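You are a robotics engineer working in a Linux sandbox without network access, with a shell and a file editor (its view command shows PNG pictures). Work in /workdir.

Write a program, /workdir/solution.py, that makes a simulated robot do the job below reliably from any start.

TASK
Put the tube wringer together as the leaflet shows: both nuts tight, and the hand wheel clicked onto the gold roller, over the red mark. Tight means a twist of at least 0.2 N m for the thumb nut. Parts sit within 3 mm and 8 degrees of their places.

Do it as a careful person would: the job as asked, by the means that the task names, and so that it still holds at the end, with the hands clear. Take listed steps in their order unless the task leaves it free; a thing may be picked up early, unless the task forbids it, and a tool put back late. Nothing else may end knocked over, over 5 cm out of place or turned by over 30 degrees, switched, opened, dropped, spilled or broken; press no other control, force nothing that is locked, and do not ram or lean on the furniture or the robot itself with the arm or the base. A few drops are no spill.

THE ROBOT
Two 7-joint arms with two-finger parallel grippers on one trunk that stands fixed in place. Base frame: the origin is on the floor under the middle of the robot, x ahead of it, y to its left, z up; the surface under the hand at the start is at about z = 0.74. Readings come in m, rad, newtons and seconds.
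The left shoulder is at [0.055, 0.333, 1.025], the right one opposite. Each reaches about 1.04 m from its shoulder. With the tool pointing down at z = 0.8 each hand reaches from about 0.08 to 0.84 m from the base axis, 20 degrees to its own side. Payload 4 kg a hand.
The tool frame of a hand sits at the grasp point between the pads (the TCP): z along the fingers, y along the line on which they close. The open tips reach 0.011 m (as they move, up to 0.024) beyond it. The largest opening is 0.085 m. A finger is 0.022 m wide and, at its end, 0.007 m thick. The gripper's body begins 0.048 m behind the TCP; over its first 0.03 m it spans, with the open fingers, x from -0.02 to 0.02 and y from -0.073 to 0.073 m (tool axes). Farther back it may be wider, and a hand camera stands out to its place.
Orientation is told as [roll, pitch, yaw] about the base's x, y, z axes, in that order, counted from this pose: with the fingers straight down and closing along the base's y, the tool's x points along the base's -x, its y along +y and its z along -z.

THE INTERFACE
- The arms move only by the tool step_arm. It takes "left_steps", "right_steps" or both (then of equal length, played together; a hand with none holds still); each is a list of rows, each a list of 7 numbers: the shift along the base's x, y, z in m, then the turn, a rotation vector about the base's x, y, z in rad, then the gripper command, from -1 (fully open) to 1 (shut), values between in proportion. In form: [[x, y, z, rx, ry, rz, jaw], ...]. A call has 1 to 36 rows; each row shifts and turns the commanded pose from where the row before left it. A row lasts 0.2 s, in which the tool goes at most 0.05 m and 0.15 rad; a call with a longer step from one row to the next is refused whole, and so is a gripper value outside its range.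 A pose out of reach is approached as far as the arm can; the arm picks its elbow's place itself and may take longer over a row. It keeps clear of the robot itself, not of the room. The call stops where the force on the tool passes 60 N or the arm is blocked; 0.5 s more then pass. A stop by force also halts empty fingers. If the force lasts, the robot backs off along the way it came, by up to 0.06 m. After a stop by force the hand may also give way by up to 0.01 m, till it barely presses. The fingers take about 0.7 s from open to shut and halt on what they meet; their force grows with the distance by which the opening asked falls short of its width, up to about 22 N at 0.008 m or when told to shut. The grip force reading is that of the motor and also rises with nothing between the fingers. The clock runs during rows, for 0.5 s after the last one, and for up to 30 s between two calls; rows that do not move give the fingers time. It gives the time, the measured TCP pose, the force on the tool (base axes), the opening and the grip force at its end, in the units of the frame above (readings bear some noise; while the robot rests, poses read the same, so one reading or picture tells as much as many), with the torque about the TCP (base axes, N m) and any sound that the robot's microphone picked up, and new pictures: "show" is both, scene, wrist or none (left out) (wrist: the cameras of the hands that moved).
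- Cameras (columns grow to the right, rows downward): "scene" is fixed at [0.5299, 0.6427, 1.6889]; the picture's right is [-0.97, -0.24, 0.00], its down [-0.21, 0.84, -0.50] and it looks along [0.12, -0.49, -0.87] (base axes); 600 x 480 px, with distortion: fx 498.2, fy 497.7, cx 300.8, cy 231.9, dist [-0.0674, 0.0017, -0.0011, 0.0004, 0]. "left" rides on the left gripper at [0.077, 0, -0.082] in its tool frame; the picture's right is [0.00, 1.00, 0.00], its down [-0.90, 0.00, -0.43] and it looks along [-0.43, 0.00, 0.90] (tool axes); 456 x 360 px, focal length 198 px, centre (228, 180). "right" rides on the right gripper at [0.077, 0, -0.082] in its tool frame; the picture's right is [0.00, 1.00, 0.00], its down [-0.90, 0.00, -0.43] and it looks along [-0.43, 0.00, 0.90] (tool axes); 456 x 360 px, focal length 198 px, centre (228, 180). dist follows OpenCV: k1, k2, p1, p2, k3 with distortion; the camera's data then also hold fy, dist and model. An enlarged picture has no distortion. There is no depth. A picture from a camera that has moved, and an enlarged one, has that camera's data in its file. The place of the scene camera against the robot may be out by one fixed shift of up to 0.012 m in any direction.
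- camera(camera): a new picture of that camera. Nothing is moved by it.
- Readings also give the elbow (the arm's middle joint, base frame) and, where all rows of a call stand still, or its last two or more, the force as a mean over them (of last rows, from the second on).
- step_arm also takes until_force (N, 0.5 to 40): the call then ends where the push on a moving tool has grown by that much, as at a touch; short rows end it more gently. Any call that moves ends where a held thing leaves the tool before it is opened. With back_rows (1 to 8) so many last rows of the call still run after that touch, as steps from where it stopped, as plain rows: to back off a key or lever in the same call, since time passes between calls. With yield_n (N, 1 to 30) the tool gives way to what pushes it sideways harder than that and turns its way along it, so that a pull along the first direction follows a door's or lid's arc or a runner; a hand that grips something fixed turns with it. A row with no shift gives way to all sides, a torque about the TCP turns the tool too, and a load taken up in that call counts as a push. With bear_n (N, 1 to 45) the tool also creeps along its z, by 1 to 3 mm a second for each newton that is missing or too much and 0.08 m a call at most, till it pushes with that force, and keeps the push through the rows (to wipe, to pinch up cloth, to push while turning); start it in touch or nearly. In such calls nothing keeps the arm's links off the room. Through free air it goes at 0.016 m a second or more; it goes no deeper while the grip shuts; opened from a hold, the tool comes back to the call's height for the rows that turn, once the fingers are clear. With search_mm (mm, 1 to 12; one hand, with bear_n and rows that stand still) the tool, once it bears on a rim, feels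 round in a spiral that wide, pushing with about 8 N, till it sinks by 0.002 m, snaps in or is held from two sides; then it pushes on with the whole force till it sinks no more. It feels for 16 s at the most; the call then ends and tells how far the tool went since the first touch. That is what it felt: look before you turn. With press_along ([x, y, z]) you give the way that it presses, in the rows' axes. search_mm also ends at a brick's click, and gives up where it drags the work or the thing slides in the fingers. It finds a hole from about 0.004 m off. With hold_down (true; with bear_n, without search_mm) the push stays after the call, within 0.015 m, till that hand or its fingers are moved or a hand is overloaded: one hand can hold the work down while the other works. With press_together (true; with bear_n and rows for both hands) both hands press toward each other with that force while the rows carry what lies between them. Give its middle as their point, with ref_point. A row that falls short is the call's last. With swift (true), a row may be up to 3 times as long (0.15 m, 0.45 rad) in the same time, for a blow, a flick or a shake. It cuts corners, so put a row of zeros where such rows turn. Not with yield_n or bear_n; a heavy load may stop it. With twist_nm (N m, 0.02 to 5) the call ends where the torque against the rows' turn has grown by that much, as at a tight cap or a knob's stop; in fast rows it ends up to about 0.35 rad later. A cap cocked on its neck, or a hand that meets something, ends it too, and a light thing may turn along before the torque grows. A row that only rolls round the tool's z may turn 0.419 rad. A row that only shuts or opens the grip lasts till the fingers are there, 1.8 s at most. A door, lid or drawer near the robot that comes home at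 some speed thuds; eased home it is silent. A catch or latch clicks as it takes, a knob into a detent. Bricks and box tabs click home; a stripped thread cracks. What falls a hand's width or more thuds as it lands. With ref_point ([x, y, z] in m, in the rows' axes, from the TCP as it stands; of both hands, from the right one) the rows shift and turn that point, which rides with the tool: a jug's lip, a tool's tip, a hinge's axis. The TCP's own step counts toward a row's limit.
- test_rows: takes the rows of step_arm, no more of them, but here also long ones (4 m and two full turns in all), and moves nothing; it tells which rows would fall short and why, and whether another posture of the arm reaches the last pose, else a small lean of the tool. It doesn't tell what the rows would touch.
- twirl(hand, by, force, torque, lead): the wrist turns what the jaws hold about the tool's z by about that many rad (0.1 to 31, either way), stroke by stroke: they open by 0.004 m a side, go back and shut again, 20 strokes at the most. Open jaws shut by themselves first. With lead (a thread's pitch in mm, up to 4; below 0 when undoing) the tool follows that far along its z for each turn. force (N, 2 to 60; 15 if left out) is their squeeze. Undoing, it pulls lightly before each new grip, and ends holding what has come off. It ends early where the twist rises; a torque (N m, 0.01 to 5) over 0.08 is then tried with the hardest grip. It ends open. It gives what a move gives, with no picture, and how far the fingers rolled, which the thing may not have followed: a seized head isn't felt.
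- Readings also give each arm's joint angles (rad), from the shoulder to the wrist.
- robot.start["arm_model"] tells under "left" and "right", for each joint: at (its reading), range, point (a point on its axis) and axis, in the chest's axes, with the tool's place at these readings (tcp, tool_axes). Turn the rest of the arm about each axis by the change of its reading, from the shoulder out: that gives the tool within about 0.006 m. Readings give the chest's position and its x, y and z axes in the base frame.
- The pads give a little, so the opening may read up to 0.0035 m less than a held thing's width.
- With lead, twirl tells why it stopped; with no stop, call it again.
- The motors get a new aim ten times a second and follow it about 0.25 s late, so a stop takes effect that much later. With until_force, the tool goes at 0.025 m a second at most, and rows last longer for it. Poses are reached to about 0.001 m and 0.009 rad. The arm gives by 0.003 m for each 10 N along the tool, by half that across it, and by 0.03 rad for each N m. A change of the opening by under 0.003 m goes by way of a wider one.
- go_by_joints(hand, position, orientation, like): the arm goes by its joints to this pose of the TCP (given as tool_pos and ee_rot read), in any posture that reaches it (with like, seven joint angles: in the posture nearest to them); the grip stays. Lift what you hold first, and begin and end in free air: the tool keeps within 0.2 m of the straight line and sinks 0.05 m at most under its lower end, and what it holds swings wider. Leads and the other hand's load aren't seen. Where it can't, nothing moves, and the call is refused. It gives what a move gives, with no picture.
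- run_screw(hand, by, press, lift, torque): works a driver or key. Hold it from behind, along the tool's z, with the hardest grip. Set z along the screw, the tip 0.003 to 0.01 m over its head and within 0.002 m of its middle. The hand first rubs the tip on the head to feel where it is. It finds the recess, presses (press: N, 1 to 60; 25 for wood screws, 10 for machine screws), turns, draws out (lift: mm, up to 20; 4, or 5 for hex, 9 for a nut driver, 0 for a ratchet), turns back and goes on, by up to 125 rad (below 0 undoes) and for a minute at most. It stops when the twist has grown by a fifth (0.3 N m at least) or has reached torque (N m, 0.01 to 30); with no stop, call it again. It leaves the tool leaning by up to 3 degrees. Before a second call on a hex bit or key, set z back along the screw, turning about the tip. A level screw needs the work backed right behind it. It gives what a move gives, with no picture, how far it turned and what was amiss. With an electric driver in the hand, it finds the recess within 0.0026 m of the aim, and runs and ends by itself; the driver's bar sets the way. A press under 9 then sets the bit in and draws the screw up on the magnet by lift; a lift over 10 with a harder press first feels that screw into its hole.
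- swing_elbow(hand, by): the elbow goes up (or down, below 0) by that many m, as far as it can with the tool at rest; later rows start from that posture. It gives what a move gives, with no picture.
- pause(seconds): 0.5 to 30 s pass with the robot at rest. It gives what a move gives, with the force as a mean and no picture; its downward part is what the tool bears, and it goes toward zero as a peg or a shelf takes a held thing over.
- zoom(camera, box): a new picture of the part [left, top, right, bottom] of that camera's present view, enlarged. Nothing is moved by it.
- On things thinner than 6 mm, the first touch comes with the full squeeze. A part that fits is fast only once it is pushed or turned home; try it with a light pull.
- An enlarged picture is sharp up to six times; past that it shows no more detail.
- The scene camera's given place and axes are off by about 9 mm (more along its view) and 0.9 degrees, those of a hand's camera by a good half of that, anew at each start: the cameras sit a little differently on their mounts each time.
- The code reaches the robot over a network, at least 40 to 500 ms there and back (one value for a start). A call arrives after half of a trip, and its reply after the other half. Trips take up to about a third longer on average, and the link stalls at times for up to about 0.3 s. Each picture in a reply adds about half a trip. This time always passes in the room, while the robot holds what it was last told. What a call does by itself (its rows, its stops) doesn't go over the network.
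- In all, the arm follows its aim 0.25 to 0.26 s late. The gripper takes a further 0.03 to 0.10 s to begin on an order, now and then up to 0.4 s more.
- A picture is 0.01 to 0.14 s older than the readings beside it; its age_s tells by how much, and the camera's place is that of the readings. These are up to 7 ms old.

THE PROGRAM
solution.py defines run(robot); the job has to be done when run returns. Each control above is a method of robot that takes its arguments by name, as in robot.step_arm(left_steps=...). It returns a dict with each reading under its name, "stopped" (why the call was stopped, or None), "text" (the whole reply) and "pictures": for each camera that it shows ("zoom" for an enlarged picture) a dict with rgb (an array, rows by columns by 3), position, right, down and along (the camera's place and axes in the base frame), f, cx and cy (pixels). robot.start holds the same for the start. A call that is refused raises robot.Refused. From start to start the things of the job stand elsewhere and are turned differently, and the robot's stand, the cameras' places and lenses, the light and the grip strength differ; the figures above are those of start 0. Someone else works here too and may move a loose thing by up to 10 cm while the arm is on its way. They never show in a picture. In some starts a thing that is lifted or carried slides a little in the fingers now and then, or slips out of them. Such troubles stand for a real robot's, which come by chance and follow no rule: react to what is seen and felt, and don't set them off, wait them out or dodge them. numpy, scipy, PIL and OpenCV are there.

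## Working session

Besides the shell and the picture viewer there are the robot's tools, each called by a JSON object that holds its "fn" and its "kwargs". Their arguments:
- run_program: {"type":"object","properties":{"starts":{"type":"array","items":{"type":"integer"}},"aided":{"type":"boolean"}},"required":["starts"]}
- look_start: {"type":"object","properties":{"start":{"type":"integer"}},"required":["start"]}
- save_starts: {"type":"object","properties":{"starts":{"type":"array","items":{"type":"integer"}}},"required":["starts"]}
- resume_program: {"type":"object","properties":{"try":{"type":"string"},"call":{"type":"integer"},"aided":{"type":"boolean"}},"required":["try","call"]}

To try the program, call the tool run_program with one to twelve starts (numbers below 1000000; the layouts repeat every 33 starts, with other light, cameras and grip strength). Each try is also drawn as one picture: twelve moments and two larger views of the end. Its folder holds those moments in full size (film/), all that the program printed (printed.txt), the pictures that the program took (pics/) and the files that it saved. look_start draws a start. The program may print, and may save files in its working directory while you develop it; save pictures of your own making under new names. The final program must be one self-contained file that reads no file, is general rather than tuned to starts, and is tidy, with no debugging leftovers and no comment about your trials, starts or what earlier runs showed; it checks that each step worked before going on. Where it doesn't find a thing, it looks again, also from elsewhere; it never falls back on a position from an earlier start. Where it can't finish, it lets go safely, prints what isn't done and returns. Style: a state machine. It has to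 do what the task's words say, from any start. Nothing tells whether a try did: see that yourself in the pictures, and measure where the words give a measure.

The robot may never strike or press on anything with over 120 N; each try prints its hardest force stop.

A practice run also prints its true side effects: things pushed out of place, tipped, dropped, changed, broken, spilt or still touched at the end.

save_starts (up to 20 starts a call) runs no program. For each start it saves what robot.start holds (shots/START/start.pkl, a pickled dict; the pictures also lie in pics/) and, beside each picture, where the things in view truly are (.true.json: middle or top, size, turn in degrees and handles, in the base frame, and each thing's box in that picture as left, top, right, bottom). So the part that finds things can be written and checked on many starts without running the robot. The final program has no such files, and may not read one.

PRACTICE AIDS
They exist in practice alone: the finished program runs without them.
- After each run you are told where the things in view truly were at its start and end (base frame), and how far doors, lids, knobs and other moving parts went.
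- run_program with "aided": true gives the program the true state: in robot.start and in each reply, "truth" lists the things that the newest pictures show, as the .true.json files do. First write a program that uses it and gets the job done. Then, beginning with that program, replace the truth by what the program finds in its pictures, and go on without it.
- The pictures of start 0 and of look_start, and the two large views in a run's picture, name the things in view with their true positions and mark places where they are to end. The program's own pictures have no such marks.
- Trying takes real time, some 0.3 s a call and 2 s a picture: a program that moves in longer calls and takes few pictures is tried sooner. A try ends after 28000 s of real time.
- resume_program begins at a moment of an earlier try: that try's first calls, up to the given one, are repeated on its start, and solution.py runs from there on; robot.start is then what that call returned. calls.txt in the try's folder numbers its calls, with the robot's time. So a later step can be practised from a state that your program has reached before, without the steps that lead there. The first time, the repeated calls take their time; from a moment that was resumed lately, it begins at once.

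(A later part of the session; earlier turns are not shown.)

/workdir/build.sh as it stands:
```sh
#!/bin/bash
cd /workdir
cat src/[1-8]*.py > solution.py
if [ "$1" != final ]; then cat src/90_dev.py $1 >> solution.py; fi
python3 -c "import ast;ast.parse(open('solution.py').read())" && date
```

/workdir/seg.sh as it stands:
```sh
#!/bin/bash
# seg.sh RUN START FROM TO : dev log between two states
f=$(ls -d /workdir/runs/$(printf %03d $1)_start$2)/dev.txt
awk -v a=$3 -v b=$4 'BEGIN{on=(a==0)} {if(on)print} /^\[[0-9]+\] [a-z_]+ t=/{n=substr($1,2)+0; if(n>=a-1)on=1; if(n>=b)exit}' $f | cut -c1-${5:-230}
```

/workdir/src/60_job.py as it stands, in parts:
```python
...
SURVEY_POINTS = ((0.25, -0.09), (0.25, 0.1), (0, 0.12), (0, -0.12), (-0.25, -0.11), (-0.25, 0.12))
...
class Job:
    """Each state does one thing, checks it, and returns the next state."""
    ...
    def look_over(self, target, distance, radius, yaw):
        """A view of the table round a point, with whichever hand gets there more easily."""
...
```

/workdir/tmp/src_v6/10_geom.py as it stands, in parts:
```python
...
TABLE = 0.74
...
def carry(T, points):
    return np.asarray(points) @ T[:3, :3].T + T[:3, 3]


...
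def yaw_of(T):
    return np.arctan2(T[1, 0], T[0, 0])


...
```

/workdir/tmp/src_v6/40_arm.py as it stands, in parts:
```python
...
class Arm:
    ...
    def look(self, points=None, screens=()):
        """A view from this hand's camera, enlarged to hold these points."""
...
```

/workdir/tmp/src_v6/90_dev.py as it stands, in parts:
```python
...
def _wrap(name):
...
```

{"fn": "run_program", "kwargs": {"starts": [111,165,168,172,176,181], "aided": true}}

```text
start 111: the program ran to its end; ended at 4549 s after 833 calls; force stops 0; side effects: none; picture: runs/024_start111/film.png
truly, at the start (base frame, m): gold roller middle [0.489, -0.312, 0.761], turned 50.0 degrees; silver roller middle [0.55, -0.288, 0.761], turned 20.0 degrees; pressure block middle [0.732, 0.03, 0.755], turned -85.0 degrees; pressure block middle [0.836, 0.277, 0.755], turned -40.0 degrees; wringer bridge middle [0.488, 0.246, 0.752], turned -64.0 degrees; hand wheel middle [0.622, -0.272, 0.769], turned -168.0 degrees; thumb nut middle [0.51, -0.03, 0.747], turned -39.0 degrees; thumb nut middle [0.74, 0.074, 0.747], turned 116.0 degrees; roller rest middle [0.555, -0.287, 0.746], turned -78.0 degrees
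truly, at the end (base frame, m): gold roller middle [0.616, -0.036, 0.775], turned 0.0 degrees; silver roller middle [0.615, -0.026, 0.801], turned 0.0 degrees; pressure block middle [0.616, -0.076, 0.821], turned 0.0 degrees; wringer bridge middle [0.616, -0.026, 0.849], turned -90.0 degrees; hand wheel middle [0.622, -0.272, 0.769], turned -168.0 degrees; thumb nut middle [0.597, 0.026, 0.853], turned -38.0 degrees; thumb nut middle [0.666, 0.018, 0.753], turned -157.0 degrees; blue painting middle [0.526, -0.6, 0.748], turned -86.0 degrees; roller rest middle [0.555, -0.287, 0.746], turned -78.0 degrees; crimson swatch middle [0.604, 0.627, 0.75], turned -96.0 degrees; green painting middle [0.656, -0.6, 0.748], turned -93.0 degrees
[7] Trouble: INJECT half way 0
[26] Trouble: INJECT half way 2
[45] Trouble: INJECT half way 4
[58] Trouble: INJECT half way 5
[69] Trouble: the thumb nut is not where it was seen
[80] Trouble: the part left the fingers
[84] Trouble: no way to take the thumb nut to its place
[88] Trouble: no way to take the thumb nut to its place
[92] Trouble: no way to take the thumb nut to its place
[97] Trouble: the thumb nut is not where it was seen
[103] Trouble: no way to take the thumb nut to its place
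[108] Trouble: the thumb nut is not where it was seen
[112] Trouble: no way to take the thumb nut to its place
[117] Trouble: the thumb nut is not where it was seen
[125] Trouble: no way to take the thumb nut to its place
[158] Not fitted: thumb nut, hand wheel.

start 165: the program ran to its end; ended at 2939 s after 539 calls; force stops 0; side effects: none; picture: runs/024_start165/film.png
truly, at the start (base frame, m): gold roller middle [0.626, -0.156, 0.761], turned 26.0 degrees; silver roller middle [0.692, -0.158, 0.761], turned -4.0 degrees; pressure block middle [0.723, 0.283, 0.755], turned 16.0 degrees; pressure block middle [0.805, 0.317, 0.755], turned 85.0 degrees; wringer bridge middle [0.659, 0.436, 0.752], turned -76.0 degrees; hand wheel middle [0.764, -0.172, 0.769], turned 169.0 degrees; thumb nut middle [0.638, 0.254, 0.747], turned 119.0 degrees; thumb nut middle [0.847, 0.045, 0.747], turned -11.0 degrees; roller rest middle [0.697, -0.159, 0.746], turned -101.0 degrees
truly, at the end (base frame, m): gold roller middle [0.716, 0.115, 0.775], turned 179.0 degrees; silver roller middle [0.716, 0.124, 0.801], turned 0.0 degrees; pressure block middle [0.723, 0.283, 0.755], turned 16.0 degrees; pressure block middle [0.805, 0.317, 0.755], turned 85.0 degrees; wringer bridge middle [0.659, 0.436, 0.752], turned -76.0 degrees; hand wheel middle [0.764, -0.172, 0.769], turned 169.0 degrees; thumb nut middle [0.638, 0.254, 0.747], turned 119.0 degrees; thumb nut middle [0.847, 0.045, 0.747], turned -11.0 degrees; blue painting middle [0.626, -0.45, 0.748], turned -86.0 degrees
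[14] Trouble: INJECT in place 1
[19] Trouble: the silver roller is not where it was seen
[23] Trouble: no way to take the silver roller to its place
[27] Trouble: no way to take the silver roller to its place
[34] Trouble: the silver roller is not where it was seen
[39] Trouble: the silver roller is not where it was seen
[44] Trouble: the silver roller is not where it was seen
[48] Trouble: no way to take the silver roller to its place
[52] Trouble: no silver roller was seen
[60] Trouble: the fingers missed the silver roller
[64] Trouble: no silver roller was seen
[71] Trouble: the silver roller is not where it was seen
[76] Trouble: the silver roller is not where it was seen
[81] Trouble: the silver roller is not where it was seen
[85] Trouble: no silver roller was seen
[99] Not fitted: silver roller, pressure block, pressure block, bridge, thumb nut, thumb nut, hand wheel.

start 168: the program ran to its end; ended at 2731 s after 518 calls; force stops 0; side effects: none; picture: runs/024_start168/film.png
truly, at the start (base frame, m): gold roller middle [0.399, -0.234, 0.761], turned 38.0 degrees; silver roller middle [0.464, -0.222, 0.761], turned 8.0 degrees; pressure block middle [0.4, 0.248, 0.755], turned -163.0 degrees; pressure block middle [0.325, 0.068, 0.755], turned 91.0 degrees; wringer bridge middle [0.545, 0.273, 0.752], turned 17.0 degrees; hand wheel middle [0.537, -0.222, 0.769], turned -180.0 degrees; thumb nut middle [0.616, 0.007, 0.747], turned 146.0 degrees; thumb nut middle [0.643, -0.075, 0.747], turned -51.0 degrees; roller rest middle [0.469, -0.222, 0.746], turned -90.0 degrees; crimson swatch middle [0.504, 0.627, 0.75], turned -96.0 degrees; navy swatch middle [0.573, 0.628, 0.75], turned -96.0 degrees; tube wringer leaflet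 middle [0.805, 0.094, 0.873], turned -96.0 degrees; orange swatch middle [0.635, 0.626, 0.75], turned -94.0 degrees
truly, at the end (base frame, m): gold roller middle [0.516, -0.037, 0.775], turned 0.0 degrees; silver roller middle [0.516, -0.024, 0.801], turned 0.0 degrees; pressure block middle [0.4, 0.248, 0.755], turned -163.0 degrees; pressure block middle [0.325, 0.068, 0.755], turned 91.0 degrees; wringer bridge middle [0.545, 0.273, 0.752], turned 17.0 degrees; hand wheel middle [0.537, -0.222, 0.769], turned -180.0 degrees; thumb nut middle [0.616, 0.007, 0.747], turned 146.0 degrees; thumb nut middle [0.643, -0.075, 0.747], turned -51.0 degrees; blue painting middle [0.426, -0.6, 0.748], turned -86.0 degrees; crimson swatch middle [0.504, 0.627, 0.75], turned -96.0 degrees; green painting middle [0.556, -0.6, 0.748], turned -93.0 degrees; navy swatch middle [0.573, 0.628, 0.75], turned -96.0 degrees; roller rest middle [0.469, -0.222, 0.746], turned -90.0 degrees; mint swatch middle [0.504, 0.712, 0.75], turned -90.0 degrees; orange swatch middle [0.635, 0.626, 0.75], turned -94.0 degrees
[14] Trouble: INJECT in place 1
[18] Trouble: no way to take the silver roller to its place
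[35] Trouble: the silver roller is not where it was seen
[40] Trouble: the silver roller is not where it was seen
[47] Trouble: the silver roller is not where it was seen
[52] Trouble: the silver roller is not where it was seen
[59] Trouble: the silver roller is not where it was seen
[64] Trouble: the silver roller is not where it was seen
[68] Trouble: no way to take the silver roller to its place
[73] Trouble: the silver roller is not where it was seen
[78] Trouble: the silver roller is not where it was seen
[86] Trouble: the fingers met something on the way to the silver roller
[90] Trouble: no silver roller was seen
[94] Trouble: no silver roller was seen
[99] Not fitted: silver roller, pressure block, pressure block, bridge, thumb nut, thumb nut, hand wheel.

start 172: the program ran to its end; ended at 4341 s after 760 calls; force stops 0; side effects: none; picture: runs/024_start172/film.png
truly, at the start (base frame, m): gold roller middle [0.629, -0.214, 0.761], turned 35.0 degrees; silver roller middle [0.695, -0.206, 0.761], turned 6.0 degrees; pressure block middle [0.412, -0.044, 0.755], turned 132.0 degrees; pressure block middle [0.529, -0.079, 0.755], turned -33.0 degrees; wringer bridge middle [0.624, 0.214, 0.752], turned -7.0 degrees; hand wheel middle [0.768, -0.208, 0.769], turned 178.0 degrees; thumb nut middle [0.753, 0.1, 0.747], turned 101.0 degrees; thumb nut middle [0.776, 0.163, 0.747], turned -7.0 degrees; roller rest middle [0.7, -0.206, 0.746], turned -92.0 degrees
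truly, at the end (base frame, m): gold roller middle [0.616, -0.036, 0.775], turned 0.0 degrees; silver roller middle [0.617, -0.025, 0.801], turned 0.0 degrees; pressure block middle [0.412, -0.044, 0.755], turned 132.0 degrees; pressure block middle [0.616, 0.026, 0.821], turned -90.0 degrees; wringer bridge middle [0.624, 0.214, 0.752], turned -7.0 degrees; hand wheel middle [0.768, -0.208, 0.769], turned 178.0 degrees; thumb nut middle [0.753, 0.1, 0.747], turned 101.0 degrees; thumb nut middle [0.776, 0.163, 0.747], turned -7.0 degrees; blue painting middle [0.526, -0.6, 0.748], turned -86.0 degrees; crimson swatch middle [0.604, 0.627, 0.75], turned -96.0 degrees
[3] Trouble: no gold roller was seen
[11] Trouble: INJECT half way 0
[32] Trouble: INJECT half way 2
[37] Trouble: the pressure block is not where it was seen
[47] Trouble: the pressure block is not where it was seen
[52] Trouble: the pressure block is not where it was seen
[57] Trouble: the pressure block is not where it was seen
[62] Trouble: the pressure block is not where it was seen
[67] Trouble: the pressure block is not where it was seen
[72] Trouble: the pressure block is not where it was seen
[77] Trouble: the pressure block is not where it was seen
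[84] Trouble: the pressure block is not where it was seen
[92] Trouble: the fingers met something on the way to the pressure block
[97] Trouble: the pressure block is not where it was seen
[102] Trouble: the pressure block is not where it was seen
[136] Not fitted: pressure block, bridge, thumb nut, thumb nut, hand wheel.

start 176: the program ran to its end; ended at 4207 s after 913 calls; force stops 0; side effects: none; picture: runs/024_start176/film.png
truly, at the start (base frame, m): gold roller middle [0.542, -0.157, 0.761], turned 37.0 degrees; silver roller middle [0.607, -0.146, 0.761], turned 8.0 degrees; pressure block middle [0.528, 0.105, 0.755], turned -16.0 degrees; pressure block middle [0.633, 0.301, 0.755], turned -173.0 degrees; wringer bridge middle [0.671, 0.44, 0.752], turned -9.0 degrees; hand wheel middle [0.68, -0.146, 0.769], turned 180.0 degrees; thumb nut middle [0.725, 0.305, 0.747], turned 157.0 degrees; thumb nut middle [0.711, 0.192, 0.747], turned 42.0 degrees; roller rest middle [0.612, -0.146, 0.746], turned -90.0 degrees
truly, at the end (base frame, m): gold roller middle [0.616, 0.115, 0.775], turned 2.0 degrees; silver roller middle [0.616, 0.125, 0.801], turned 1.0 degrees; pressure block middle [0.616, 0.074, 0.821], turned -90.0 degrees; pressure block middle [0.616, 0.176, 0.821], turned -180.0 degrees; wringer bridge middle [0.616, 0.125, 0.849], turned -90.0 degrees; hand wheel middle [0.615, 0.04, 0.774], turned 148.0 degrees; thumb nut middle [0.635, 0.074, 0.853], turned -149.0 degrees; thumb nut middle [0.597, 0.176, 0.853], turned 94.0 degrees; blue painting middle [0.526, -0.45, 0.748], turned -86.0 degrees; green painting middle [0.656, -0.45, 0.748], turned -93.0 degrees
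[7] Trouble: INJECT half way 0
[26] Trouble: INJECT half way 2
[47] Trouble: INJECT half way 4
[60] Trouble: INJECT half way 5
[81] Trouble: INJECT half way 7
[87] Trouble: the hand wheel does not lift
[93] Trouble: the hand wheel does not lift
[97] Trouble: no hand wheel was seen
[102] Trouble: the hand wheel is not where it was seen
[107] Trouble: the hand wheel is not where it was seen
[111] Trouble: no hand wheel was seen
[116] Trouble: the hand wheel is not where it was seen
[120] Trouble: no hand wheel was seen
[124] Trouble: no hand wheel was seen
[128] Trouble: no hand wheel was seen
[167] Not fitted: hand wheel.

start 181: the program ran to its end; ended at 3118 s after 547 calls; force stops 0; side effects: none; picture: runs/024_start181/film.png
truly, at the start (base frame, m): gold roller middle [0.622, -0.167, 0.761], turned 24.0 degrees; silver roller middle [0.688, -0.171, 0.761], turned -6.0 degrees; pressure block middle [0.544, 0.158, 0.755], turned 95.0 degrees; pressure block middle [0.529, -0.042, 0.755], turned 19.0 degrees; wringer bridge middle [0.69, 0.271, 0.752], turned 29.0 degrees; hand wheel middle [0.759, -0.189, 0.769], turned 166.0 degrees; thumb nut middle [0.541, 0.073, 0.747], turned 125.0 degrees; thumb nut middle [0.762, 0.047, 0.747], turned -131.0 degrees
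truly, at the end (base frame, m): gold roller middle [0.666, 0.013, 0.775], turned 0.0 degrees; silver roller middle [0.667, 0.025, 0.801], turned 0.0 degrees; pressure block middle [0.544, 0.158, 0.755], turned 95.0 degrees; pressure block middle [0.529, -0.042, 0.755], turned 19.0 degrees; wringer bridge middle [0.69, 0.271, 0.752], turned 29.0 degrees; hand wheel middle [0.759, -0.189, 0.769], turned 166.0 degrees; thumb nut middle [0.541, 0.073, 0.747], turned 125.0 degrees; thumb nut middle [0.762, 0.047, 0.747], turned -131.0 degrees; blue painting middle [0.576, -0.55, 0.748], turned -86.0 degrees
[14] Trouble: INJECT in place 1
[18] Trouble: no way to take the silver roller to its place
[23] Trouble: the silver roller is not where it was seen
[28] Trouble: the silver roller is not where it was seen
[32] Trouble: no silver roller was seen
[36] Trouble: no way to take the silver roller to its place
[41] Trouble: the silver roller is not where it was seen
[49] Trouble: the fingers met something on the way to the silver roller
[53] Trouble: no silver roller was seen
[58] Trouble: the silver roller is not where it was seen
[68] Trouble: the fingers missed the silver roller
[72] Trouble: no silver roller was seen
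[76] Trouble: no silver roller was seen
[81] Trouble: the silver roller is not where it was seen
[85] Trouble: no silver roller was seen
[99] Not fitted: silver roller, pressure block, pressure block, bridge, thumb nut, thumb nut, hand wheel.
```

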